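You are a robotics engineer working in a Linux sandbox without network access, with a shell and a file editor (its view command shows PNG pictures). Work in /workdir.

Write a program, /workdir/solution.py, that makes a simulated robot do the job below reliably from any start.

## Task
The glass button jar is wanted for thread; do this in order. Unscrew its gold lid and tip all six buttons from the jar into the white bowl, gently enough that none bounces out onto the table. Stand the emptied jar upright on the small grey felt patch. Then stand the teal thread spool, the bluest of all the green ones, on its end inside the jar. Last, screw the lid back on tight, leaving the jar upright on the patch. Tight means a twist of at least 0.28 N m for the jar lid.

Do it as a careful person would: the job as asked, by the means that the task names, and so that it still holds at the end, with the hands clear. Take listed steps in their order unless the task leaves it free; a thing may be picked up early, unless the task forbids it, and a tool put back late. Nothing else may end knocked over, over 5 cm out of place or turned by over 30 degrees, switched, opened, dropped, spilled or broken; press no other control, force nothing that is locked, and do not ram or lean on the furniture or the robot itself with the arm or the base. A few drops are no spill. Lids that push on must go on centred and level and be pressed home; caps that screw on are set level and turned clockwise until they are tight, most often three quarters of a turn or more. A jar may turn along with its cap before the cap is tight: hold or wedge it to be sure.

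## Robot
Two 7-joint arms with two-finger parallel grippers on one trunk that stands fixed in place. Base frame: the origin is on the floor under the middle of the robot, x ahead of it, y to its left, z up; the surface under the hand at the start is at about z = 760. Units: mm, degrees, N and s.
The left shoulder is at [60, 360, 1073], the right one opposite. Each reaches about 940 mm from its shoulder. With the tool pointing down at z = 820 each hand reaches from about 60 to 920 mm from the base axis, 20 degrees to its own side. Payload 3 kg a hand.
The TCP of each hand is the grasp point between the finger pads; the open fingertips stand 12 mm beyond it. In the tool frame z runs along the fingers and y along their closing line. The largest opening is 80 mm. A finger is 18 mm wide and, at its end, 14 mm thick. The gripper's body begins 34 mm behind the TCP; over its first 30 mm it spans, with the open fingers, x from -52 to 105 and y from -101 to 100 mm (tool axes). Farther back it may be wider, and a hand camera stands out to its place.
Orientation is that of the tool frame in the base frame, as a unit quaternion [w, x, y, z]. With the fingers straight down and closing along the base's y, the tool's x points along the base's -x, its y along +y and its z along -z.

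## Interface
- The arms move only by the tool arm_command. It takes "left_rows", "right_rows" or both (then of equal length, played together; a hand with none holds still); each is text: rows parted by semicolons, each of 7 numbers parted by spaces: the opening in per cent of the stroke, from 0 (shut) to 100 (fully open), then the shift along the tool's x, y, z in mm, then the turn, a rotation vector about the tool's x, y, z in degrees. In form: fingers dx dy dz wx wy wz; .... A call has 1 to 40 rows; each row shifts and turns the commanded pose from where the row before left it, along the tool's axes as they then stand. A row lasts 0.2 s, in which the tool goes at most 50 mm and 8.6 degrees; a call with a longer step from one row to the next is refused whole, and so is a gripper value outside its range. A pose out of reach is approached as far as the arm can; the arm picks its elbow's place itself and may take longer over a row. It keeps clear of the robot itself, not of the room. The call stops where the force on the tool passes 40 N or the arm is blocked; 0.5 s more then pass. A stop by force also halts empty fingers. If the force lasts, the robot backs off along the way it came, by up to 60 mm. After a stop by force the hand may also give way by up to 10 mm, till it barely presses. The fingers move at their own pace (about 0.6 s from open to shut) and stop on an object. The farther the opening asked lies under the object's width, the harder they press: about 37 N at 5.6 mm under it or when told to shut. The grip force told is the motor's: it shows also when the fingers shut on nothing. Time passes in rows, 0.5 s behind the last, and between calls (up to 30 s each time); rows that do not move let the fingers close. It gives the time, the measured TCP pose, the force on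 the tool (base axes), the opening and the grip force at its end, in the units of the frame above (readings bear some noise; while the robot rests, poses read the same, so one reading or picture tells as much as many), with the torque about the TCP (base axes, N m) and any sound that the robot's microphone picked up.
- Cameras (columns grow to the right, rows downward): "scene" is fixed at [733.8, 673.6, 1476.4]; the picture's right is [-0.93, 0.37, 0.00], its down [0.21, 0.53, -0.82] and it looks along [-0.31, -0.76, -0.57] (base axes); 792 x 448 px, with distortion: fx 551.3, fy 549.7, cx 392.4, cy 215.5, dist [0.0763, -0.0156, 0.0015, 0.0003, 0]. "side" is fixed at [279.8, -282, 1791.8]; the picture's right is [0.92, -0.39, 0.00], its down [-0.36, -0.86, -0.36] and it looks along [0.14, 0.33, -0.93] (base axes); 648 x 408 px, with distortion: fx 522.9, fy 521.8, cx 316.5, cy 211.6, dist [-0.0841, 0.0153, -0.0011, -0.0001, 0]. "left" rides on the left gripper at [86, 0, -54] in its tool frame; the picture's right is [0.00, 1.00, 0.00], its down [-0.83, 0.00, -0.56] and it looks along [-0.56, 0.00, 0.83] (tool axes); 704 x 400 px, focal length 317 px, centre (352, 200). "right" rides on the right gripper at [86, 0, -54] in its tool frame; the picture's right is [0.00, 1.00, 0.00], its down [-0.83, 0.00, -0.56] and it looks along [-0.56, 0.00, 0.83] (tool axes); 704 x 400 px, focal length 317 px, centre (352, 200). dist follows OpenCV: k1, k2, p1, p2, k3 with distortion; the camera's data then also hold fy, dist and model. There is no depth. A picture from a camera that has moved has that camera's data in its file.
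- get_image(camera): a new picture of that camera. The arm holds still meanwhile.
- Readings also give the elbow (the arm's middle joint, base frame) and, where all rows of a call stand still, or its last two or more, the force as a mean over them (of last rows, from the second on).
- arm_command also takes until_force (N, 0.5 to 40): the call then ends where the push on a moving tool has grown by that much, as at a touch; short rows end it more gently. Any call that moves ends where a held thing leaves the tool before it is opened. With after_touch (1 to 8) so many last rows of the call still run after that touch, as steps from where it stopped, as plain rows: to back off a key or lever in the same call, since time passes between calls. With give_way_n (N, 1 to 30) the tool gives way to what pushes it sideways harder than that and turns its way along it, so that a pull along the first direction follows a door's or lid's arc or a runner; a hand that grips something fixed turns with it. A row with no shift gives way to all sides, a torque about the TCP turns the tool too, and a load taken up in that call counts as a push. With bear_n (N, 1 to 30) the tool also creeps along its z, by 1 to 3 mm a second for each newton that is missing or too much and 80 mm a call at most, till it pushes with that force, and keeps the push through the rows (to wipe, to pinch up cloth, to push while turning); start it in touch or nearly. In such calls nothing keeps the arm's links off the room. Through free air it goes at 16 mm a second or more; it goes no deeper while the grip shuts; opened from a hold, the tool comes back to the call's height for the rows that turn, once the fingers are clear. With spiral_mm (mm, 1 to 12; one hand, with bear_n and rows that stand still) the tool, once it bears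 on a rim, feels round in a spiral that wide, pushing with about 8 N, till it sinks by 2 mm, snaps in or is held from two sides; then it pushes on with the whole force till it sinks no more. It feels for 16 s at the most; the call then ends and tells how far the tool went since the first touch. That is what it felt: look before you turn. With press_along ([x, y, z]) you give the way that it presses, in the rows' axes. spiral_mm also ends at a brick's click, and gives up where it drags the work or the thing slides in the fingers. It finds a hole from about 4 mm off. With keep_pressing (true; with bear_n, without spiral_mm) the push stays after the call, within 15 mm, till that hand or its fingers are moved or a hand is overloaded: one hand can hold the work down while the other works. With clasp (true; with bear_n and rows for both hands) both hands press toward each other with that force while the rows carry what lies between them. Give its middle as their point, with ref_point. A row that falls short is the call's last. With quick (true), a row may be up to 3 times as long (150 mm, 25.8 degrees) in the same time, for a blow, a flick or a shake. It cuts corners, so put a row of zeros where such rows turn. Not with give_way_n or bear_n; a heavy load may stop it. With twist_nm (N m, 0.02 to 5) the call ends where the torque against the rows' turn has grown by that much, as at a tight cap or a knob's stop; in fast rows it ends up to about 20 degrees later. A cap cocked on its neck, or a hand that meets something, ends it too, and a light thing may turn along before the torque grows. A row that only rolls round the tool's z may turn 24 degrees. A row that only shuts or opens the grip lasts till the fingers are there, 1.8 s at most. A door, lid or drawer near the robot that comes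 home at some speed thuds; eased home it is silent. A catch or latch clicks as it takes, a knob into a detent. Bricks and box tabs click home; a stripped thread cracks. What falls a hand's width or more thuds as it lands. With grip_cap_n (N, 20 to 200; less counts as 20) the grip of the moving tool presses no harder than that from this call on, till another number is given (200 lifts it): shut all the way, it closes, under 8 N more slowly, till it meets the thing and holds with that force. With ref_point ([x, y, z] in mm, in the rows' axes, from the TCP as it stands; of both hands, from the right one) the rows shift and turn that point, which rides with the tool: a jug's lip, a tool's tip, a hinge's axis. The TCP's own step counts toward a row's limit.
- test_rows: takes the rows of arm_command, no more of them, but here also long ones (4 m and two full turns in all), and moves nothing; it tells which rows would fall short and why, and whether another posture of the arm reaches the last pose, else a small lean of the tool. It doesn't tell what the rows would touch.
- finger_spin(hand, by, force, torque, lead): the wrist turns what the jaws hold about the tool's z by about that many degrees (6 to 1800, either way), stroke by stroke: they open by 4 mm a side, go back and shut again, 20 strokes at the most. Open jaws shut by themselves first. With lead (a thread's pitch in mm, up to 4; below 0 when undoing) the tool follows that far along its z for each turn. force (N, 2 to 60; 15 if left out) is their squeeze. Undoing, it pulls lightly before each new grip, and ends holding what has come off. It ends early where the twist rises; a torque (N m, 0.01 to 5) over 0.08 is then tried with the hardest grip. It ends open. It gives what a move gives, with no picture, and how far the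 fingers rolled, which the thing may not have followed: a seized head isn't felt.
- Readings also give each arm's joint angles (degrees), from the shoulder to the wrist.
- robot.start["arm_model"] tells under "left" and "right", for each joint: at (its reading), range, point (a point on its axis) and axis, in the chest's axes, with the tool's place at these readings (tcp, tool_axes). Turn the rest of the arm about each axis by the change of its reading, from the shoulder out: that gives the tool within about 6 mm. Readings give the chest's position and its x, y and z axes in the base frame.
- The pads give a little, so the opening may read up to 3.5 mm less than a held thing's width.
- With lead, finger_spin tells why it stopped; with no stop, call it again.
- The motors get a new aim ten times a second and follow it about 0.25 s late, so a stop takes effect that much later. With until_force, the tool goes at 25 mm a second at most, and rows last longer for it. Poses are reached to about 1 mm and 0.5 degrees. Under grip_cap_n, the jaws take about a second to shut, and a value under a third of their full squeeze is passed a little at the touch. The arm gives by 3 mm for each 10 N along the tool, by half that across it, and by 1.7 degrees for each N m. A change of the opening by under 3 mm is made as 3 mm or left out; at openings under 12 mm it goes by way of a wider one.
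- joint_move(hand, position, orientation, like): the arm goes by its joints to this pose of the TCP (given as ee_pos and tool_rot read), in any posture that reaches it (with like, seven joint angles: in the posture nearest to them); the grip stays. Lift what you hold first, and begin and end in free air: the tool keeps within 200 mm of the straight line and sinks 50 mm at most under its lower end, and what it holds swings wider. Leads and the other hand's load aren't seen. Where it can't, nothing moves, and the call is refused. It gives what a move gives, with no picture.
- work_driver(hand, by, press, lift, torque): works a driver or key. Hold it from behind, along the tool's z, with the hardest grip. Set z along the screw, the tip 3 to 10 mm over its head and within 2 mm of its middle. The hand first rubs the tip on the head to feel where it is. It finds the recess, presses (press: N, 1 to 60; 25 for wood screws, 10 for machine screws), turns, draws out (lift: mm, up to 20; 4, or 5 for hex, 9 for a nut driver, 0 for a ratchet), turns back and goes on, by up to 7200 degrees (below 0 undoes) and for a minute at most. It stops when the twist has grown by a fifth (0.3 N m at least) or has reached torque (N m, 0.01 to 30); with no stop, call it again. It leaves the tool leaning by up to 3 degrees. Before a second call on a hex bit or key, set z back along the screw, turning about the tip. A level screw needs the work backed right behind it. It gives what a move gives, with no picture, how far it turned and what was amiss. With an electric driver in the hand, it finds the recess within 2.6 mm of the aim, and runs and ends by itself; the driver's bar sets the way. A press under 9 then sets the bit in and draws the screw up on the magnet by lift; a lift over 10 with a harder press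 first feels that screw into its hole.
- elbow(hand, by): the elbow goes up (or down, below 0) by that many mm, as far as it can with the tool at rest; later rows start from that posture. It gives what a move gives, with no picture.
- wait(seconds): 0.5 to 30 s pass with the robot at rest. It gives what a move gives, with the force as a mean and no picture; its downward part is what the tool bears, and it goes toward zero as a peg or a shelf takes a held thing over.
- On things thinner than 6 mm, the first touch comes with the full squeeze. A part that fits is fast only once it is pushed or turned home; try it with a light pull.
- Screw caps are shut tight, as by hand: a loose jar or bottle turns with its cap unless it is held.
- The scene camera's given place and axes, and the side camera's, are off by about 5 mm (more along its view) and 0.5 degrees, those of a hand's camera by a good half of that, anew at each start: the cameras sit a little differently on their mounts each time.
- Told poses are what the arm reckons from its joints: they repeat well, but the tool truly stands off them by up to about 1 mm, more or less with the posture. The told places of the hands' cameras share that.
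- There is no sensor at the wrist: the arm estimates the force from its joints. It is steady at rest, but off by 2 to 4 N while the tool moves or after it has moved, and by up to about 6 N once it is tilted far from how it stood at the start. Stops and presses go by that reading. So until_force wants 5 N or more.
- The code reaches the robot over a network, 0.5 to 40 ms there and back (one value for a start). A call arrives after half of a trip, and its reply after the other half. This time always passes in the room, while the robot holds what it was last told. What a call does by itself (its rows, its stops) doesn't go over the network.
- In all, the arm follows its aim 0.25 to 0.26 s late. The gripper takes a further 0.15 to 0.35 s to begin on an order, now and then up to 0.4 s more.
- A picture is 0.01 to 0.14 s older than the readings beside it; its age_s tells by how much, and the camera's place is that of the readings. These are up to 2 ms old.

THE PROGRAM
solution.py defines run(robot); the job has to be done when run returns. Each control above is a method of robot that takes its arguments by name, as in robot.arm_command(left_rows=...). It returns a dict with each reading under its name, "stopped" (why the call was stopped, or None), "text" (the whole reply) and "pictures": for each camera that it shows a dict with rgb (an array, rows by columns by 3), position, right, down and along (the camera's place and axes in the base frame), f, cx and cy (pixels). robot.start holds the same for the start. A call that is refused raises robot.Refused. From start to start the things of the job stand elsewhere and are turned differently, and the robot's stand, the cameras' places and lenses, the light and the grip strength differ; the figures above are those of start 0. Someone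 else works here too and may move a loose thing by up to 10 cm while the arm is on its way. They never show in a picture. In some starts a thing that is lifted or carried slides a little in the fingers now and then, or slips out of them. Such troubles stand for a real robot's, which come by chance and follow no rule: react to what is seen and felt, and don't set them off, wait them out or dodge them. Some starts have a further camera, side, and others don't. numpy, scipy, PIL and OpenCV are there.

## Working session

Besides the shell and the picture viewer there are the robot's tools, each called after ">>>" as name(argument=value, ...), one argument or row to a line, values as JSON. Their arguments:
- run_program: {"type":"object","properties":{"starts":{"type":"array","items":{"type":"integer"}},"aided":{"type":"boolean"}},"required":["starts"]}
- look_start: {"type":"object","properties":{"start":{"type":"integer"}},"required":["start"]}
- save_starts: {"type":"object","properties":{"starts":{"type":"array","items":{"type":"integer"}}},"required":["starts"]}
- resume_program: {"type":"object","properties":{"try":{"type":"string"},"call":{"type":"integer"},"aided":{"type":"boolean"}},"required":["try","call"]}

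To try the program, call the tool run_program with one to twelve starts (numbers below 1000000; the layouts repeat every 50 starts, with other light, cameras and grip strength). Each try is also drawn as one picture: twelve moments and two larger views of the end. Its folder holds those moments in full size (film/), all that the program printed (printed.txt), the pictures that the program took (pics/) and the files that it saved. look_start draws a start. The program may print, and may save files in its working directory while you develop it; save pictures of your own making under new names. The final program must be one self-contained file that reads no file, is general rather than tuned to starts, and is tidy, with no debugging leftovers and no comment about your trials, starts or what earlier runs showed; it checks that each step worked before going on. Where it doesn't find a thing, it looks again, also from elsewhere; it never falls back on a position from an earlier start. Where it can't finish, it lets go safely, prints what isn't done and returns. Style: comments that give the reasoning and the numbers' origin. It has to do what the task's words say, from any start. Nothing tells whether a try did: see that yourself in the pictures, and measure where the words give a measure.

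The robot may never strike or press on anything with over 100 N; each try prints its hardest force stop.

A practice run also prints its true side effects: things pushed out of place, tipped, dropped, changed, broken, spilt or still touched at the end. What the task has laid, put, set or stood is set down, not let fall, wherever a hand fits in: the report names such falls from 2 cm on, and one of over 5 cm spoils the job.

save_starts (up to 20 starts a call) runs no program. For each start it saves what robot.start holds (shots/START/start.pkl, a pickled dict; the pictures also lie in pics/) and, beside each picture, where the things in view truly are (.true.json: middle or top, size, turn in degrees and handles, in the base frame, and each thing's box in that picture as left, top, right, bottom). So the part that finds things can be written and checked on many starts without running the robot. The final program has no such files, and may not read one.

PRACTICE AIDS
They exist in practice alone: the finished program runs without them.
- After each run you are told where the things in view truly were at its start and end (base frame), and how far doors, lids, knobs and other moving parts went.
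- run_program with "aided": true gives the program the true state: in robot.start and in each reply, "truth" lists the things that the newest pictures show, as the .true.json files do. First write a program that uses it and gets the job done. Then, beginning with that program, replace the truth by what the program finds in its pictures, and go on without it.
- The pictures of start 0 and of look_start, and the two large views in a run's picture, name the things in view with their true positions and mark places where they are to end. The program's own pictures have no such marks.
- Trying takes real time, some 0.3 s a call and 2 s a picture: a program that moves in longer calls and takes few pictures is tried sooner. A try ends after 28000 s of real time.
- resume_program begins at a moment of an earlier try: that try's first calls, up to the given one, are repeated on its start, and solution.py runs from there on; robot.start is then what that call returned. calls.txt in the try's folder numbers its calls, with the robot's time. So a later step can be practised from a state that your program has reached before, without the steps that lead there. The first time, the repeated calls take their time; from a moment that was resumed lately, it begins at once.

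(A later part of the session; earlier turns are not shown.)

```bash
cd /workdir && cat src/a_geom.py src/b_arm.py
```

```text
"""Empty the button jar into the bowl, stand it on the felt, put the teal spool in and close it.

The holder, as a rule the right hand, takes the jar from the side and pours. The worker, the other
hand, deals with the lid and the spool.
Things are found with the two hand cameras and looked at again just before they are touched.
Units are mm, degrees and N; a pose is a 4 x 4 matrix in the base frame.
"""
from collections import namedtuple

import cv2
import numpy as np
from scipy import ndimage
from scipy.optimize import least_squares
from scipy.spatial.distance import cdist
from scipy.spatial.transform import Rotation

# Sizes of the things, as measured on them. Heights on the jar count from its base.
TABLE = 760.0
JAR_R, JAR_H, JAR_FLOOR = 32.0, 98.0, 4.0
RING_R, RING_H = 25.4, 82.0          # centre line of the gold ring that stays on the neck
LID_R, LID_H, LID_TOP = 27.0, 15.0, 101.0
BOWL_R, BOWL_H = 60.0, 51.0
FELT_SIZE, FELT_H = (103.0, 73.0), 3.0
SPOOL_R, SPOOL_L, STUB = 17.5, 49.0, 3.5   # wound body, and the core that stands out at each end
X, Y, Z = np.eye(3)


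class Trouble(Exception):
    """A step did not work out; the caller may look again and repeat it."""


# ---------------------------------------------------------------- geometry

def unit(v):
    return v / np.linalg.norm(v, axis=-1, keepdims=True)


def turn(axis, degrees):
    return Rotation.from_rotvec(np.radians(degrees) * np.asarray(axis, float)).as_matrix()


def toward(heading):
    return turn(Z, heading) @ X


def heading_of(v):
    return np.degrees(np.arctan2(v[1], v[0]))


def angle_between(a, b):
    return np.degrees(np.arctan2(np.linalg.norm(np.cross(a, b)), a @ b))


def swing(a, b):
    """The smallest rotation that takes direction a to direction b."""
    return Rotation.align_vectors([b], [a])[0].as_matrix()


def at_height(p, z):
    return np.array([p[0], p[1], z], float)


def apart(a, b):
    """Distance as seen from above."""
    return np.linalg.norm(np.asarray(a)[..., :2] - np.asarray(b)[..., :2], axis=-1)


def pose(p, R=None):
    T = np.eye(4)
    T[:3, 3] = p
    if R is not None:
        T[:3, :3] = R
    return T


def moved(T, shift):
    return pose(T[:3, 3] + shift, T[:3, :3])


def backed(T, distance):
    """A tool pose drawn back along its fingers."""
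    return moved(T, -distance * T[:3, 2])


def spun(T, centre, degrees):
    """T turned about the vertical through centre."""
    return pose(centre, turn(Z, degrees)) @ pose(-np.asarray(centre)) @ T


def tool(heading, lean=0.0):
    """Tool orientation: fingers swung from straight down toward heading by lean.

    With a positive lean the hand's camera is on the lower side, with a negative one on top.
    """
    return turn(Z, heading) @ turn(Y, -lean) @ np.diag([-1.0, 1.0, -1.0])


def densify(poses, step, twist):
    """The poses with enough others between them that no step is over step mm or twist degrees."""
    out = [poses[0]]
    for a, b in zip(poses, poses[1:]):
        shift = b[:3, 3] - a[:3, 3]
        spin = Rotation.from_matrix(a[:3, :3].T @ b[:3, :3]).as_rotvec(degrees=True)
        n = max(1, int(np.ceil(max(np.linalg.norm(shift) / step, np.linalg.norm(spin) / twist) - 1e-6)))
        parts = np.arange(1, n + 1)[:, None] / n
        turns = Rotation.from_rotvec(parts * spin, degrees=True).as_matrix()
        out += [pose(a[:3, 3] + s * shift, a[:3, :3] @ R) for s, R in zip(parts, turns)]
    return out


# ---------------------------------------------------------------- arm model

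# Link offsets, from the joint points of robot.start["arm_model"].
UPPER_ARM = np.array([82.5, 0.0, 316.0])
FOREARM = np.array([-82.5, 0.0, 384.0])
WRIST = np.array([-88.0, 0.0, 207.0])

# Balls that cover the arm: link, centre in that link's frame, radius. Link 7 is the tool frame,
# with the gripper's body, the box on its back, the camera with its stalk, and the fingers.
BALLS = np.array(
    [(0, 0, 0, -260, 100), (0, 0, 0, -150, 70), (1, 0, -65, 0, 65), (2, 0, 65, 0, 65),
     (2, 0, 30, 100, 62), (2, 0, 0, 190, 60), (3, 30, 20, 270, 60), (3, 82, 50, 316, 60),
     (4, 0, -50, 0, 60), (4, -52, -20, 64, 60), (5, 0, 0, -230, 58), (5, 0, 40, -160, 50),
     (5, 0, 75, -90, 42), (5, 0, 75, 0, 56), (6, 0, 0, 0, 52), (6, -88, 0, 0, 48),
     (6, -88, 0, -40, 48), (7, 0, 0, -135, 47), (7, 0, -70, -135, 27), (7, 0, 75, -115, 22)]
    + [(7, 0, y, z, 24) for y in (-80, -40, 0, 40, 80) for z in (-54, -90)]
    + [(7, -34, 0, -60, 22), (7, 93, 0, -68, 22), (7, 55, 0, -85, 12)]
    + [(7, 0, y, -8, 22) for y in (-47, 0, 47)], float)
LINK = BALLS[:, 0].astype(int)
BULK = np.flatnonzero(LINK > 1)[:-3]   # all that moves, but for the fingers
NO_LOAD = np.zeros((0, 4))


def about(axis, angles):
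    """Rotations about one coordinate axis, for an array of angles in radians."""
    angles = np.asarray(angles, float)
    i, j = (axis + 1) % 3, (axis + 2) % 3
    R = np.zeros(angles.shape + (3, 3))
    R[..., axis, axis] = 1
    R[..., i, i] = R[..., j, j] = np.cos(angles)
    R[..., j, i] = np.sin(angles)
    R[..., i, j] = -R[..., j, i]
    return R


def wrap(angle, middle=0.0):
    return (angle - middle + np.pi) % (2 * np.pi) - np.pi + middle


class Arm:
    """Kinematics of one arm. Joint angles are radians, and may come in arrays of any shape."""

    def __init__(self, start, side):
        model = start["arm_model"][side]
        self.shoulder = np.add(model["point"][0], start["chest position"])
        self.sense = np.sign(model["axis"][0][2])
        self.low, self.high = np.radians(model["range"]).T
        # With these link offsets the arm is at full stretch at 27 degrees of the elbow.
        self.low[3] = np.radians(25)

    def frames(self, q):
        R = np.broadcast_to(np.eye(3), q.shape[:-1] + (3, 3))
        origin = np.broadcast_to(self.shoulder, q.shape[:-1] + (3,))
        turns, origins = [R], [origin]
        for i, offset in enumerate((None, None, None, UPPER_ARM, FOREARM, None, WRIST)):
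            if offset is not None:
                origin = origin + R @ offset
            R = R @ (about(1, q[..., i]) if i % 2 else about(2, self.sense * q[..., i]))
            turns.append(R)
            origins.append(origin)
        return np.stack(turns, -3), np.stack(origins, -2)

    def tcp(self, q):
        R, origin = self.frames(q)
        return pose(origin[7], R[7])

    def balls(self, q, load=NO_LOAD):
        """Centres and radii of the arm's balls, followed by those of a load (tool frame)."""
        R, origin = self.frames(q)
        table = np.vstack([BALLS[:, 1:], load])
        link = np.append(LINK, np.full(len(load), 7))
        centres = origin[..., link, :] + np.einsum("...nij,nj->...ni", R[..., link, :, :], table[:, :3])
        return centres, table[:, 3]

    def room(self, q):
        """Degrees left to the nearest joint limit."""
        return np.degrees(np.minimum(q - self.low, self.high - q).min(-1))

    def postures(self, T, most=24):
        """Postures that reach T, in closed form for a sweep of the last joint."""
        q7 = np.arange(self.low[6], self.high[6], np.radians(3))
        R6 = T[:3, :3] @ about(2, -self.sense * q7)
        reach = T[:3, 3] - R6 @ WRIST - self.shoulder
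        a, b = np.linalg.norm(UPPER_ARM), np.linalg.norm(FOREARM)
        cosine = ((reach ** 2).sum(1) - a * a - b * b) / (2 * a * b)
        q4 = (np.arccos(cosine.clip(-1, 1)) + np.arctan2(UPPER_ARM[0], UPPER_ARM[2])
              - np.arctan2(FOREARM[0], FOREARM[2]))
        # The shoulder-to-wrist vector in frames 4 and 6 fixes the two joints between them.
        v4 = about(1, -q4) @ UPPER_ARM + FOREARM
        v6 = np.einsum("nji,nj->ni", R6, reach)
        sine = -v6[:, 1] / v4[:, 0]
        real = (abs(cosine) < 1) & (abs(sine) < 1)
        q4, q7, R6, v4, v6, sine = (x[real] for x in (q4, q7, R6, v4, v6, sine))
        found = []
        for q5 in (np.arcsin(sine), np.pi - np.arcsin(sine)):
            q6 = wrap(np.arctan2(v4[:, 0] * np.cos(q5), v4[:, 2]) - np.arctan2(v6[:, 0], v6[:, 2]),
                      (self.low[5] + self.high[5]) / 2)
            R3 = R6 @ about(1, -q6) @ about(2, -q5) @ about(1, -q4)
            for k in (1, -1):
                q1 = self.sense * np.arctan2(k * R3[:, 1, 2], k * R3[:, 0, 2])
                q2 = k * np.arccos(R3[:, 2, 2].clip(-1, 1))
                q3 = self.sense * np.arctan2(k * R3[:, 2, 1], -k * R3[:, 2, 0])
                found.append(np.stack([q1, q2, q3, q4, self.sense * wrap(q5), q6, q7], 1))
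        q = np.concatenate(found)
        q = q[(self.room(q) > 3) & (abs(q[:, 2]) < np.radians(100))]   # elbow not folded under
        return q[::int(np.ceil(len(q) / most)) or 1]

    def track(self, q, paths):
        """Follow n tool paths from n postures with least joint motion, much as rows do.

        Gives the postures on the way and the worst miss of each path in mm.
        """
        lever = 300.0   # mm that count as much as one radian
        way, miss = [], np.zeros(len(q))
        for T in paths.swapaxes(0, 1):
            for _ in range(3):
                R, origin = self.frames(q)
                spin = np.cross(R[:, 7], T[:, :3, :3], axis=1).sum(2) / 2
                error = np.hstack([(T[:, :3, 3] - origin[:, 7]) / lever, spin])
                axes = np.stack([R[:, i + 1, :, 1] if i % 2 else self.sense * R[:, i + 1, :, 2]
                                 for i in range(7)], 1)
                J = np.concatenate([np.cross(axes, origin[:, 7:] - origin[:, 1:]) / lever, axes], 2)
                step = J @ np.linalg.solve(J.swapaxes(1, 2) @ J + 1e-3 * np.eye(6), error[..., None])
                q = (q + step[..., 0].clip(-0.3, 0.3)).clip(self.low, self.high)
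            miss = np.maximum(miss, lever * np.linalg.norm(error, axis=1))
            way.append(q)
        return np.stack(way, 1), miss


# ---------------------------------------------------------------- the room

GRID_ORIGIN = np.array([100.0, -700.0])   # the map covers what the arms can reach of the table
GRID_SHAPE, CELL = (190, 290), 5.0


def grid_points():
    cells = np.stack(np.indices(GRID_SHAPE), -1)
    return np.dstack([GRID_ORIGIN + CELL * cells, np.full(GRID_SHAPE, TABLE)])


class World:
    """What the arms have to keep off: the job's things as upright cylinders, and the clutter."""

    def __init__(self):
        self.things = {}                     # name: (foot, radius, height)
        self.bare = np.zeros(GRID_SHAPE)     # mm from each cell to the end of the bare table
        self.heights = np.zeros(GRID_SHAPE)  # height of the clutter on each cell
        self.field = None                    # mm from each voxel to the clutter

    def set_clutter(self, heights):
        self.heights = heights
        coarse = ndimage.maximum_filter(heights, 2)[::2, ::2]
        solid = coarse[..., None] > np.maximum(2 * CELL * np.arange(50), 8)
        self.field = ndimage.distance_transform_edt(~solid, 2 * CELL).astype(np.float32)

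    def add_clutter(self, points):
        near = np.any([apart(grid_points(), p) < 40 for p in points], 0)
        self.set_clutter(np.maximum(self.heights, near * (points[:, 2].mean() - TABLE)))

    def clutter_gap(self, points):
        if self.field is None:
            return np.full(points.shape[:-1], np.inf)
        index = np.rint((points - at_height(GRID_ORIGIN, TABLE)) / (2 * CELL)).astype(int)
        inside = index.clip(0, np.array(self.field.shape) - 1)
        return self.field[tuple(np.moveaxis(inside, -1, 0))] + 2 * CELL * abs(index - inside).max(-1)

    def things_gap(self, points, skip):
        gap = np.full(points.shape[:-1], np.inf)
        for name, (foot, radius, height) in self.things.items():
            if name not in skip:
                beside, above = apart(points, foot) - radius, points[..., 2] - foot[2] - height
                gap = np.minimum(gap, np.hypot(beside.clip(0), above.clip(0)))
        return gap
```

```bash
cd /workdir && cat src/c_hand.py
```

```text
# ---------------------------------------------------------------- one hand

def closeness(gap, margin):
    """Cost of coming nearer than margin: 0 outside it and 1 at contact."""
    return (1 - gap / margin).clip(0, 2.5) ** 2


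class Hand:
    """Plans and makes the moves of one arm, and takes its pictures."""

    def __init__(self, robot, side, readings, world):
        self.robot, self.side, self.readings, self.world = robot, side, readings, world
        self.arm = Arm(robot.start, side)
        self.other = None
        out = np.sign(self.arm.shoulder[1])   # out of the way is high up and outside the shoulder
        self.rest_pose = pose((300, 500 * out, 1150), tool(20 * out, -25))
        self.cargo = None          # name of what is held,
        self.width = 0.0           # its width between the fingers,
        self.held = np.eye(4)      # its pose in the tool frame
        self.load = NO_LOAD        # and the balls that cover it
        self.grip = 100.0
        self.aim = self.pose   # rows count from the commanded pose, so it is tracked here
        self.mount = np.linalg.inv(self.pose) @ told_pose(robot.start["pictures"][side])
        self.correction = None   # the camera's true place in its told frame, once measured
        self.gains = None

    def read(self, name):
        return np.array(self.readings[f"{self.side}_{name}"], float)

    @property
    def pose(self):
        return pose(self.read("ee_pos"), Rotation.from_quat(np.roll(self.read("tool_rot"), -1)).as_matrix())

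    @property
    def q(self):
        return np.radians(self.read("joint angles"))

    def holds(self, width):
        """Whether the shut fingers rest on something this wide; pads give by up to 3.5 mm."""
        return width - 5 < self.read("opening") < width + 2.5

    # ---- planning

    def strain(self, way, skip=(), other_q=None, paired=False, load=None):
        """Cost of each of n sequences of postures; infinite where one collides or meets a limit.

        With paired, the two grippers may come close: the caller has laid them out to fit.
        """
        centres, radii = self.arm.balls(way, self.load if load is None else load)
        link = np.append(LINK, np.full(len(radii) - len(LINK), 7))
        things = self.world.things_gap(centres, skip)
        gap = np.minimum(things, centres[..., 2] - TABLE)
        gap[..., link == 0] = np.inf
        others, other_radii = self.other.arm.balls(self.other.q if other_q is None else other_q,
                                                   self.other.load)
        between = (cdist(centres.reshape(-1, 3), others) - other_radii).reshape(gap.shape + (-1,))
        if paired:
            between[..., link == 7, np.argmax(LINK == 7):] = np.inf
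        # joint_move refuses to bring the two forearms nearer than about 70 mm.
        forearms = between[..., (link > 2) & (link < 7), :][..., np.flatnonzero((LINK > 2) & (LINK < 7))].min((1, 2, 3))
        # The robot keeps its arms clear of its own body; 20 mm more stay out of that rule's way.
        own = np.linalg.norm(centres[..., link >= 6, None, :] - centres[..., None, link <= 3, :], axis=-1)
        gap[..., link >= 6] = np.minimum(gap[..., link >= 6], (own - radii[link <= 3]).min(-1) - 20)
        gap = np.minimum(gap, between.min(-1) - 5).min(1) - radii
        # The clutter map overstates what is there, so it makes a way dear but not impossible. Only
        # the fingers and small loads, which the caller places with more care, come close to it cheaply.
        # The corners of the gripper's body stand out of its balls by up to 8 mm.
        clutter = self.world.clutter_gap(centres).min(1) - radii
        bulky = np.append(BULK, np.arange(len(LINK), len(link)) if self.cargo == "jar" else BULK[:0])
        bulk = np.minimum(clutter, things.min(1) - radii - 8)[:, bulky]
        clutter = clutter[:, link > 1]
        room = self.arm.room(way).min(1)
        cost = (4 * closeness(room, 25) + 12 * closeness(forearms - 60, 45) + 0.5 * closeness(gap, 40).sum(1)
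                + 0.7 * closeness(clutter, 30).sum(1) + 5 * closeness(bulk, 12).max(1) + (way[..., 2] ** 2).max(1))
        return np.where((room > 3) & (gap.min(1) > 0), cost, np.inf)

    def rank(self, paths, from_here=False, bias=None, **context):
        """The tool paths that the arm can follow, best first, as (cost, index, postures).

        Each starts in the posture that suits it best, or with from_here in the present one.
        """
        paths = [densify([self.pose] * from_here + list(path), 45, 12) for path in paths]
        length = max(map(len, paths), default=0)
        starts = [self.q[None] if from_here else self.arm.postures(path[0]) for path in paths]
        owner = np.repeat(np.arange(len(paths)), [len(s) for s in starts])
        if not len(owner):
            return []
        padded = np.array([path + path[-1:] * (length - len(path)) for path in paths])
        way, miss = self.arm.track(np.concatenate(starts), padded[owner])
        way, owner = way[miss < 8], owner[miss < 8]
        if not len(owner):
            return []
        judged = way[:, 1:] if from_here else way
        cost = np.concatenate([self.strain(part, **context)
                               for part in np.array_split(judged, 1 + judged[..., 0].size // 2000)])
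        cost += 0.15 * abs(way[:, 0] - self.q).sum(1) + 0.1 * abs(np.diff(way, axis=1)).sum((1, 2))
        if bias is not None:
            cost += np.array(bias)[owner]
        best = {}
        for i in np.argsort(cost):
            if np.isfinite(cost[i]):
                best.setdefault(owner[i], (cost[i], owner[i], way[i]))
        return list(best.values())

    def route(self, goal):
        """Postures that lead to goal in straight joint moves: directly, by one detour, or none."""
        def legs(vias, n):
            part = np.linspace(0, 1, n + 1)[1:, None]
            vias = vias[:, None]
            return np.concatenate([self.q + part * (vias - self.q), vias + part * (goal - vias)], 1)[:, cramped * n // 3:]

        # An arm that stands too near a limit or a thing is let off for the first stretch.
        cramped = int(np.isinf(self.strain(self.q[None, None])[0]))
        middle = (self.q + goal) / 2
        n = int(np.degrees(abs(goal - self.q).max()) / 4) + 4
        ends = self.strain(np.array([[self.q, goal]]))[0]
        direct = self.strain(legs(middle[None], n))[0]
        if direct < min(ends, 10) + 1:
            return [goal]
        for spread in (0.35, 0.7, 1.1):
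            vias = middle + spread * RANDOM.normal(size=(50, 7))
            vias[::2, 1] -= spread   # a shoulder drawn back lifts the whole arm
            vias = vias.clip(self.arm.low + 0.15, self.arm.high - 0.15)
            cost = np.concatenate([self.strain(legs(part, n + 10)) for part in np.array_split(vias, 5)])
            cost += 0.15 * (abs(vias - self.q) + abs(goal - vias) - abs(goal - self.q)).sum(1)
            if cost.min() < direct:
                return [vias[cost.argmin()], goal]
            if np.isfinite(direct):
                return [goal]
        return []

    # ---- moving

    def note(self, reply):
        self.readings.update(reply)
        if reply["stopped"]:   # a stop makes the measured poses of both hands the commanded ones
            self.aim, self.other.aim = self.pose, self.other.pose
        return reply["stopped"]

    def try_travel(self, goal, T):
        """Go through free air to T in the posture goal, in hops short enough to keep to the route.

        Tells whether the arm got there.
        """
        hops = []
        for via in self.route(goal):
            last = hops[-1] if hops else self.q
            hops += list(np.linspace(last, via, int(np.degrees(abs(via - last).max()) / 50) + 2)[1:])
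        missed = True
        for q in hops:
            before = self.q, self.pose
            # After a hop that the robot refused, the next one cuts a corner that has to be checked.
            if missed and q is not hops[0] and np.isinf(self.strain(np.linspace(self.q, q, 20)[None, 1:])[0]):
                break
            try:
                stopped, missed = self.hop(q, T if q is hops[-1] else self.arm.tcp(q)), False
            except self.robot.Refused:
                stopped, missed = None, True
            if stopped:
                if "force" in stopped:   # something unseen is there: back off, and go round it from now on
                    self.world.add_clutter(self.arm.balls(self.q)[0][LINK >= 6])
                    self.hop(*before)
                raise Trouble(f"the {self.side} arm was stopped: {stopped}")
        # joint_move keeps the two hands farther apart than they need be; rows can go the last bit.
        if missed and abs(goal - self.q).max() < 1 and self.rank([[T]], from_here=True) and self.can_follow([T]):
            self.go(T, step=20)
            return True
        return not missed

    def hop(self, q, T):
        stopped = self.note(self.robot.joint_move(
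            hand=self.side, position=T[:3, 3].tolist(), like=np.degrees(q).tolist(),
            orientation=np.roll(Rotation.from_matrix(T[:3, :3]).as_quat(), 1).tolist()))
        self.aim = self.pose
        return stopped

    def reach(self, paths, **context):
        """Go to the start of the best of these tool paths, and tell which one it is."""
        for _, index, way in self.rank(paths, **context)[:6]:
            if self.try_travel(way[0], paths[index][0]):
                return index
        raise Trouble(f"the {self.side} arm cannot get there")

    def rows(self, poses):
        steps = [np.linalg.inv(a) @ b for a, b in zip(poses, poses[1:])]
        return "; ".join(" ".join(f"{x:.3f}" for x in (
            self.grip, *s[:3, 3], *Rotation.from_matrix(s[:3, :3]).as_rotvec(degrees=True))) for s in steps)

    def can_follow(self, path):
        """The robot's own verdict on a path; it picks the elbow's place, so it has the last word."""
        poses = densify([self.aim, *path], 60, 15)
        poses = [poses[i] for i in np.unique(np.linspace(0, len(poses) - 1, 41).round().astype(int))]
        return "fall short" not in self.robot.test_rows(**{f"{self.side}_rows": self.rows(poses)})["text"]

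    def follow(self, path, step=30.0, twist=7.0, **options):
        """Run rows from the commanded pose through the path. Gives the reason of a stop, if any."""
        poses = densify([self.aim, *path], step, twist)
        for first in range(0, len(poses) - 1, 40):
            part = poses[first:first + 41]
            reply = self.robot.arm_command(**{f"{self.side}_rows": self.rows(part)}, **options)
            self.aim = part[-1]
            if self.note(reply):
                return reply["stopped"]
            if "out of reach" in reply["text"]:
                self.aim = self.pose
                if np.linalg.norm(self.aim[:3, 3] - part[-1][:3, 3]) > 4:
                    raise Trouble(f"the {self.side} arm fell short")
        return None

    def go(self, *path, **options):
        """Rows in free air. They count from the measured pose, which cancels the arm's own error."""
        self.aim = self.pose
        stopped = self.follow(path, **options)
        if stopped:
            raise Trouble(f"the {self.side} hand was stopped: {stopped}")

    def shift(self, by, **options):
        self.go(moved(self.pose, by), **options)

    def feel(self, T, step=2.0, force=6.0):
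        """Go slowly to T and tell whether something was touched first.

        The force reading wanders by 2 to 4 N in motion, so a touch needs more than that.
        """
        self.aim = self.pose
        return bool(self.follow([T], step=step, until_force=force))

    def fingers(self, opening):
        """Open to so many mm, or shut with 0."""
        self.grip = 100 * opening / 80
        if opening:
            self.cargo, self.load = None, NO_LOAD
        self.follow([self.aim])

    # ---- seeing

    def shoot(self):
        reply = self.robot.get_image(camera=self.side)
        self.readings.update({k: v for k, v in reply.items() if k != "pictures"})
        picture = reply["pictures"][self.side]
        if self.gains is None:   # the first picture is one of the open table
            self.gains = table_tint(picture)
        shot = Shot(picture, np.eye(4) if self.correction is None else self.correction, self.gains)
        shot.hide_gripper(self.pose, self.read("opening"), 4 if self.correction is None else 2)
        return shot

    def hide_load(self, shot):
        if self.cargo:
            corners = np.vstack([self.load[:, :3] + self.load[:, 3:] * d for d in (X, Y, Z, -X, -Y, -Z)])
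            shot.shown[shot.cover(corners @ self.pose[:3, :3].T + self.pose[:3, 3])] = 0

    def view(self, target, distance, heading, slant):
        """Tool pose from which the camera sees target, slant degrees off the vertical.

        The target lies 8 degrees above the picture's middle, away from the fingers.
        """
        sight = turn(Z, heading) @ turn(Y, -slant) @ -Z
        R = tool(heading, slant + 8 - angle_between(self.mount[:3, 2], Z))
        return pose(target - distance * sight - R @ self.mount[:3, 3], R)

    def look(self, target, distance, slants=(0, 15, -15, 30, -30), headings=range(0, 360, 30), avoid=()):
        """Take a picture of target from the handiest of these directions.

        The other arm should not stand in the line of sight, nor the camera at a place in avoid.
        """
        views = [self.view(target, distance, h, s) for h in headings for s in slants]
        places = np.array([(T @ self.mount)[:3, 3] for T in views])
        others, radii = self.other.arm.balls(self.other.q, self.other.load)
        gaps = np.array([(cdist(np.linspace(p, target, 10), others) - radii).min() for p in places])
        repeats = sum(closeness(np.linalg.norm(places - p, axis=1), distance / 2) for p in avoid)
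        self.reach([[T] for T in views], bias=8 * closeness(gaps, 70) + 8 * repeats)
        shot = self.shoot()
        shot.hide_gripper(self.other.pose, self.other.read("opening"), 4)
        self.other.hide_load(shot)
        return shot


RANDOM = np.random.default_rng(0)
```

```bash
cd /workdir && sed -n 1,420p src/f_job.py
```

```text
# ---------------------------------------------------------------- how things are held

def ball_ring(radius, z, size, count=6):
    return np.column_stack([circle(radius, z)[::60 // count], np.full(count, size)])


# Balls that cover what is carried, in its own frame.
JAR_BALLS = np.vstack([ball_ring(20, 15, 14), ball_ring(20, 38, 14), ball_ring(20, 60, 14), ball_ring(13, 86, 14)])
LID_BALLS = ball_ring(19, -7.5, 8)
SPOOL_BALLS = np.array([(0, 0, z, SPOOL_R) for z in (-12, 0, 12)], float)
PAD = np.array([0.0, 0.0, 2.0])   # middle of the pads, which run from -8 to 12 along the tool's z
PAD_CORNERS = np.array([(x, 0, z) for x in (-9, 9) for z in (-8, 12)], float)
# Angles, from the holder's line, between which the lid hand can swing without meeting the holder's
# camera. The shorter strokes are for places close to its shoulder.
OPENING = ((-40, 40), (-50, 10), (-50, -10))
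CLOSING = tuple(ends[::-1] for ends in OPENING)
PITCH = 4.0      # mm that the lid rises in a full turn
TIGHT = 0.28     # N m, from the task
Hold = namedtuple("Hold", "cost holder heading postures ends")


def carried(T, balls):
    return np.column_stack([balls[:, :3] @ T[:3, :3].T + T[:3, 3], balls[:, 3]])


def pads_at(point, R):
    return pose(point - R @ PAD, R)


def side_hold(jar, heading, back=0.0):
    """The holder's pose: camera on top, fingers on the straight part of the jar.

    Pitched down by 8 degrees at this height, the box under the gripper clears the table by 8 mm;
    6 mm short of the axis, the gripper's body clears the glass.
    """
    return pose(jar + 53 * Z - (6 + back) * toward(heading), tool(heading + 180, -82))


def side_approach(jar, heading):
    return [moved(side_hold(jar, heading, 75), 60 * Z), side_hold(jar, heading, 75), side_hold(jar, heading)]


def top_hold(top, heading, lean=25):
    """A hold on the lid or the neck. Leaning by 25 degrees, the hand clears the holder's camera."""
    return pads_at(top - Z, tool(heading, lean))


def stroke(top, heading, start, end, rise=0.0):
    """The lid hand's poses from one angle to another, counted from the holder's line."""
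    parts = np.linspace(0, 1, int(abs(end - start) / 5) + 2)
    return [top_hold(top + s * rise * Z, heading + 180 + start + s * (end - start)) for s in parts]


def lid_work(top, heading, start, end):
    """The lid hand's way down beside the holder's camera and through one stroke."""
    poses = stroke(top, heading, start, end)
    return [moved(poses[0], 80 * Z + 25 * toward(heading)), moved(poses[0], 35 * Z), *poses[::3], poses[-1]]


def spool_hold(centre, top, at=SPOOL_L / 2 - 1, lean=30):
    """A hold on the lying spool, so far from its centre toward the end that top points to.

    The steeper the lean, the higher the hold, or the box on the hand meets other spools.
    """
    return pads_at(centre + at * top + (4 + max(0, lean - 30) / 2) * Z, tool(heading_of(top), -lean))


def pouring(bowl, heading, roll, held):
    """Tool poses, 10 degrees apart, that tip the jar toward heading with its lip low over the bowl.

    held is the jar's pose in the tool frame, and roll is how far the fingers point off the heading.
    Buttons slide out at about 130 degrees, so the poses go on to 150.
    """
    held = held @ pose(np.zeros(3), turn(Z, heading_of(held[2, :3])))
    balls = np.vstack([JAR_BALLS, carried(np.linalg.inv(held), BALLS[LINK == 7, 1:])])
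    jars, lifts = [], []
    for tilt in range(0, 151, 10):
        tip = turn(Z, heading) @ turn(Y, tilt)
        # The jar starts beside the bowl. Buttons leave the lip moving forward, so it ends 10 mm short.
        lip = bowl - np.interp(tilt, (0, 100), (100, 10)) * toward(heading)
        jars.append(pose(lip - tip @ (21, 0, JAR_H), tip @ turn(Z, roll)))
        x, y, z, size = carried(jars[-1], balls).T
        over = (np.hypot(x - bowl[0], y - bowl[1]) - BOWL_R + 3).clip(-50)
        rim = BOWL_H + np.sqrt(((size + 10) ** 2 - over ** 2).clip(0))
        floor = np.where(abs(over) < size + 10, np.maximum(rim, size), size + np.where(over < 0, 25, 12))
        # Upright, it is carried just higher than the rim: from there its camera sees the whole bowl.
        lifts.append(max((TABLE + floor - z).max(), np.interp(tilt, (0, 100), (JAR_H + BOWL_H + 10, 42))))
    # Smoothed upward, so that the jar does not bob.
    lifts = ndimage.uniform_filter1d(ndimage.maximum_filter1d(lifts, 3), 3)
    return [moved(jar, lift * Z) @ np.linalg.inv(held) for jar, lift in zip(jars, lifts)]


def laying_over(jar, heading, held):
    """Tool poses that lay the jar over toward heading, by 80 degrees and low above the table."""
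    balls = np.vstack([JAR_BALLS, carried(np.linalg.inv(held), BALLS[LINK == 7, 1:])])
    middle, poses = jar[:3, 3] + JAR_H / 2 * Z, []
    for tilt in range(0, 81, 10):
        T = pose(middle, turn(toward(heading + 90), tilt)) @ pose(-middle) @ jar
        _, _, z, size = carried(T, balls).T
        poses.append(moved(T, max(0, (TABLE + 18 + size - z).max()) * Z) @ np.linalg.inv(held))
    return poses


def upright(held, R, origin):
    """Tool pose near the orientation R that has the held thing upright, its origin at origin."""
    R = swing(R @ held[:3, 2], Z) @ R
    return pose(origin - R @ held[:3, 3], R)


# ---------------------------------------------------------------- the job

class Job:
    def __init__(self, robot):
        self.world = World()
        readings = dict(robot.start)
        self.left, self.right = (Hand(robot, side, readings, self.world) for side in ("left", "right"))
        self.left.other, self.right.other = self.right, self.left
        self.worker, self.holder = self.left, self.right
        self.jar = self.bowl = self.felt = self.lid = self.spool = None
        self.capped = True
        self.divide = None  # blueness that parts the teal thread from the other greens in this light
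        self.hold = None   # how the holder has the jar, as long as that stands
        self.tried = []    # places where work on the lid was begun
        self.blind = {}    # for each thing, camera places from which it was last looked for in vain

    # ---- looking

    def rest(self, hand):
        if np.linalg.norm(hand.pose[:3, 3] - hand.rest_pose[:3, 3]) > 20:
            hand.reach([[hand.rest_pose]])

    def survey(self):
        """Look the table over with both cameras: where the job's things are, and what else is there."""
        pairs = []
        # Straight down, then ahead, then from high enough to see the tops of tall things.
        for x, z, lean in ((380, 1160, -19), (450, 1160, 0), (330, 1340, 10)):
            for hand, y in ((self.left, 260), (self.right, -260)):
                hand.fingers(80)
                hand.go(pose((x, y, z), tool(0, lean)), step=45)
                first = hand.shoot()
                hand.shift(45 * Y)
                pairs.append((first, hand.shoot()))
        views = [(shot, shot.hit(shot.centre, TABLE)) for shot, _ in pairs]
        lids = [find_lid(shot, TABLE + LID_TOP, middle, 480, CAPPED_SHAPE) for shot, middle in views[:4]]
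        lid = next((T[:3, 3] for T in lids if T is not None), None)
        bowl, felt = (max((find(shot, middle, 480) for shot, middle in views[:2]), key=lambda f: f[1])[0]
                      for find in (find_bowl, find_felt))
        spool, self.divide = teal_among_greens(views)

        # The near looks need the clutter, and the clutter map needs the job's things taken out.
        heights, bare = clutter_map(pairs)
        seen = [p for p in (lid, spool) + tuple(T[:3, 3] for T in (bowl, felt) if T is not None) if p is not None]
        self.world.set_clutter(heights * (grid_points()[..., 0] > min(p[0] for p in seen)))
        self.rest(self.holder)
        self.jar = None if lid is None else at_height(lid, TABLE)
        self.see_jar()
        self.calibrate(self.worker)
        self.bowl = None if bowl is None else bowl[:3, 3]
        self.felt = felt
        self.spool = None if spool is None else pose(spool)
        self.see_felt()
        self.see_bowl()
        self.see_jar()

        points = grid_points()
        places = [(self.jar, JAR_R), (self.bowl, BOWL_R), (self.felt[:3, 3], 64)]
        # Only what lies beyond the nearest of the job's things is sure to be table and not floor.
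        table = points[..., 0] > min(p[0] - 0.8 * radius for p, radius in places)
        own = np.any([apart(points, p) < radius + 22 for p, radius in places + [(p, 40) for p in seen if p is not spool]], 0)
        self.world.set_clutter(heights * (table & ~own))
        self.world.bare = ndimage.distance_transform_edt(np.pad(table & (bare | own), 1), CELL)[1:-1, 1:-1]
        self.rest(self.worker)
        self.calibrate(self.holder)
        self.rest(self.holder)

    def calibrate(self, hand):
        """Measure where the hand's camera truly sits, by looking at the lid from three sides."""
        for _ in range(3):
            top, sightings, headings = self.jar + LID_TOP * Z, [], list(range(0, 360, 20))
            for _ in range(3):
                try:
                    shot = hand.look(top, 145, (0, 20, -20), headings)
                except Trouble:
                    break
                shot.frame = shot.told
                T = find_lid(shot, top[2], top, 40, CAPPED_SHAPE, ANY_HEIGHT)
                if T is not None:
                    sightings.append((shot.told, T))
                used = heading_of(shot.told[:3, 0]) - 90
                headings = [h for h in headings if abs((h - used + 180) % 360 - 180) > 70]
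            if len(sightings) > 1:
                correction, misfit = camera_correction(sightings)
                if misfit < 2:
                    hand.correction = correction
                    return
            self.see_jar(hand)   # the sightings disagree: the jar may have been moved meanwhile
        raise Trouble(f"the {hand.side} camera could not be checked")

    def locate(self, name, find, guess, z, distance, hand=None, **directions):
        """Pose of a thing, from a near look at where it was; failing that, from other and wider looks."""
        hand = hand or self.worker
        looks = [] if guess is None else [(guess, True), (guess, True), (guess, False)]
        looks += [((x, y), False) for x in (350, 580, 780) for y in (50, 330, -230)]
        failed = self.blind.setdefault(name, [])
        for _ in range(len(looks) + 5):
            if not looks:
                break
            place, near = looks.pop(0)
            target = at_height(place, z)
            try:
                shot = hand.look(target, distance if near else 340, avoid=failed, **directions if near else {})
            except Trouble:
                continue
            T = find(shot, target, 110 if near else 300)
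            if T is None:
                failed.append(shot.place)
            elif near and apart(T[:3, 3], target) < 25:
                failed.clear()
                self.shot = shot
                return T
            else:
                looks.insert(0, (T[:3, 3], True))
        raise Trouble(f"the {name} was not found")

    def on_felt(self, p, inset=0.0):
        """Whether p lies over the felt, at least inset mm from its edges."""
        if self.felt is None:
            return False
        local = self.felt[:3, :3].T @ (p - self.felt[:3, 3])
        return (abs(local[:2]) < np.array(FELT_SIZE) / 2 - inset).all()

    def set_jar(self, p):
        self.jar = at_height(p, TABLE + FELT_H * self.on_felt(p))
        self.world.things["jar"] = (self.jar, JAR_R, LID_TOP + 3)

    def jar_in(self, shot, near, reach):
        """The standing jar in a picture, by its lid or else by the ring on its neck."""
        base = TABLE + FELT_H * self.on_felt(near)
        T = find_lid(shot, base + LID_TOP, near, reach, CAPPED_SHAPE, (5, 5, 3, 0.01, 0.01, 0.01))
        if T is not None and abs(T[2, 3] - base - LID_TOP) < 15:
            self.capped = True
            return moved(T, -LID_TOP * Z)
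        T = find_ring(shot, base, near, reach, (5, 5, 1, 0.01, 0.01, 0.01))
        self.capped &= T is None
        return T

    def see_jar(self, hand=None):
        self.set_jar(self.locate("jar", self.jar_in, self.jar, TABLE + LID_TOP, 170, hand)[:3, 3])

    def see_bowl(self):
        self.set_bowl(self.locate("bowl", lambda *view: find_bowl(*view)[0], self.bowl, TABLE + BOWL_H, 300)[:3, 3])

    def set_bowl(self, p):
        self.bowl = p
        self.world.things["bowl"] = (p, BOWL_R, BOWL_H)

    def see_felt(self):
        def round_the_jar(shot, near, reach):
            if "jar" in self.world.things:
                shot.shown[shot.cover(JAR_SHAPE + self.jar)] = 0
            jar = self.holder.pose[:3, 3] if self.holder.cargo else self.jar
            return find_felt(shot, near, reach, jar, self.felt)[0]

        guess, directions = None if self.felt is None else self.felt[:3, 3], {}
        if self.on_felt(self.jar, -20):   # with the jar on it, most of it shows from beside a long edge
            along = heading_of(self.felt[:3, 0])
            directions = dict(headings=[along + a for a in (60, 90, 120, 240, 270, 300)], slants=(25, -25, 12, -12))
        self.felt = self.locate("felt", round_the_jar, guess, TABLE, 290, **directions)

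    def see_lid(self):
        def lying(shot, near, reach):
            T = find_lid(shot, TABLE + LID_H, near, reach, slack=(5, 5, 2, 0.01, 0.01, 0.01))
            return T if T is not None and abs(T[2, 3] - TABLE - LID_H) < 8 else None

        self.set_lid(self.locate("lid", lying, self.lid, TABLE + LID_H, 190)[:3, 3])

    def set_lid(self, p):
        self.lid = at_height(p, TABLE + LID_H + FELT_H * self.on_felt(p))
        self.world.things["lid"] = (self.lid - LID_H * Z, LID_R, LID_H)

    def see_spool(self):
        guess = None if self.spool is None else self.spool[:3, 3]
        self.set_spool(self.locate("teal spool", lambda *view: find_spool(*view, self.divide), guess, TABLE + SPOOL_R, 200))

    def set_spool(self, T):
        self.spool = T
        self.world.things["spool"] = (at_height(T[:3, 3], TABLE), 30, 2 * (T[2, 3] - TABLE))

    def free_spots(self, near, radius, count=8):
        """Places on the bare table with so much room round them, the nearest first."""
        points = grid_points()
        room = self.world.bare.copy()
        for foot, size, _ in [*self.world.things.values(), (self.felt[:3, 3], 75, 0)]:
            room = np.minimum(room, apart(points, foot) - size)
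        points = points[room > radius]
        spots = []
        while len(points) and len(spots) < count:
            spots.append(points[apart(points, near).argmin()])
            points = points[apart(points, spots[-1]) > 60]
        return spots

    # ---- carrying

    def take(self, hand, name, T, balls, width):
        """Shut the fingers on a thing at the pose T, and from now on plan with it in the hand."""
        hand.fingers(0)
        if not hand.holds(width):
            raise Trouble(f"the {name} is not in the fingers")
        hand.held = np.linalg.inv(hand.pose) @ T
        hand.held[1, 3] = 0   # the fingers have centred it between them
        hand.load, hand.width, hand.cargo = carried(hand.held, balls), width, name
        self.world.things.pop(name, None)

    def descend(self, hand, T, spare=1.0):
        """Feel down onto a hold. Something in the way ends that well short of it."""
        if hand.feel(T, step=4) and np.linalg.norm(hand.pose[:3, 3] - T[:3, 3]) > spare:
            raise Trouble(f"the {hand.side} hand met something")
        if np.linalg.norm(hand.pose[:3, 3] - T[:3, 3]) < 4 and spare <= 1:
            hand.go(T)

    def set_down(self, hand, T, above=15):
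        """Lower what the hand holds until it rests, at about the tool pose T, and let go."""
        hand.go(moved(T, above * Z), step=above)
        if not hand.feel(moved(T, -15 * Z), step=1.5, force=5):
            raise Trouble(f"the {hand.cargo} found nothing to stand on")
        where = hand.pose @ hand.held
        {"jar": self.set_jar, "lid": self.set_lid}.get(hand.cargo, lambda p: self.set_spool(where))(where[:3, 3])
        hand.fingers(min(80, hand.width + 25))

    def level_paths(self, hand, goals):
        """Ways to each goal that keep the jar upright: up, over and round, down; each with a cost.

        The jar may slide or slip out on the way, so it is best kept low and not over the bowl.
        """
        here, paths = hand.pose, []
        for goal in goals:
            spin = (heading_of(goal[:3, 1]) - heading_of(here[:3, 1]) + 180) % 360 - 180
            line = np.linspace(here[:3, 3], goal[:3, 3], 31)
            routes = [(line[15], lift, lift / 60) for lift in (0, 45, 95)]
            if apart(line, self.bowl).min() < BOWL_R + JAR_R + 10:
                aside = 180 * toward(heading_of(line[-1] - line[0]) + 90)
                routes = [(self.bowl + aside, 0, 0.5), (self.bowl - aside, 0, 0.5), (line[15], 70, 4)]
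            for via, lift, cost in routes:
                z = max(here[2, 3], goal[2, 3]) + lift
                start, end = (pose(at_height(T[:3, 3], z), T[:3, :3]) for T in (here, goal))
                for angle in (spin, spin - 360 * np.sign(spin)) if abs(spin) > 120 else (spin,):
                    middle = pose(at_height(via, z), turn(Z, angle / 2) @ here[:3, :3])
                    paths.append((cost, [start, middle, end, goal]))
        return paths

    def carry_jar(self, hand, places):
        """Carry the jar upright and low to the handiest of these places, and stand it there."""
        R = hand.pose[:3, :3]
        stands = [upright(hand.held, turn(Z, a) @ R, p) for p in places for a in range(-180, 180, 15)]
        if not stands:
            return False
        costs, paths = zip(*self.level_paths(hand, [moved(T, 22 * Z) for T in stands]))
        for _, i, _ in hand.rank([path + [moved(path[-1], -15 * Z)] for path in paths], True, costs)[:12]:
            path, goal = paths[i], paths[i][-1]
            if hand.can_follow(path + [moved(goal, -22 * Z)]):
                place = (goal @ hand.held)[:3, 3] - 22 * Z
                hand.go(*path, step=18, twist=5)
                if hand is self.holder:
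                    self.see_jar_in_hand()
                self.set_down(hand, upright(hand.held, goal[:3, :3], place))
                return True
        return False

    # ---- the jar

    def holds(self, jar, strokes):
        """Ways to hold the jar from the side, best first, that leave room for one of the strokes.

        Close to the left shoulder that arm is too folded to close the jar; the hands then change
        parts. A cost over 11 means joints within a few degrees of their limits.
        """
        headings, holds = range(-180, 180, 10), []
        for holder in (self.right, self.left) if strokes is CLOSING else (self.holder,):
            worker = holder.other
            parked = worker.rank([[worker.rest_pose]], skip=("jar",))
            for cost, i, way in holder.rank([side_approach(jar, h) for h in headings], skip=("jar",),
                                            other_q=parked[0][2][0] if parked else None)[:14]:
                work = worker.rank([lid_work(jar + LID_TOP * Z, headings[i], *ends) for ends in strokes],
                                   bias=(0, 2.5, 4.5), skip=("jar",), other_q=way[-1], paired=True)
                holds += [Hold(cost + more, holder, headings[i], way, strokes[k]) for more, k, _ in work[:1]]
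                if not strokes:
                    holds.append(Hold(cost, holder, headings[i], way, None))
            if any(hold.cost < 7 for hold in holds):
                break
        return sorted((hold for hold in holds if hold.cost < 11 or not strokes), key=lambda hold: hold.cost)

    def plan_hold(self, strokes):
        """Look at the jar and give the ways to hold it.

        If there are none, or the lid has twice given trouble in this place, it is moved first.
        """
        self.rest(self.holder)
        self.see_jar()
        holds = self.holds(self.jar, strokes)
        if not holds or sum(apart(p, self.jar) < 30 for p, kind in self.tried if strokes and kind is strokes) > 1:
            self.shift_jar(self.workplaces(self.jar, strokes))
            self.see_jar()
            holds = self.holds(self.jar, strokes)
        if not holds:
            raise Trouble("the jar cannot be held")
        self.tried.append((self.jar, strokes))
        self.worker, self.holder = holds[0].holder.other, holds[0].holder
        return [hold for hold in holds if hold.holder is self.holder]

    def hold_jar(self, holds):
        """Take the standing jar from the side."""
        holder = self.holder
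        holder.fingers(80)
        for hold in holds[:4]:
            path = side_approach(self.jar, hold.heading)
            if holder.try_travel(hold.postures[0], path[0]) and holder.can_follow(path[1:]):
                break
        else:
            raise Trouble("the jar cannot be held")
        # The open fingers have 8 mm to spare on each side, so look once more at each stage.
```

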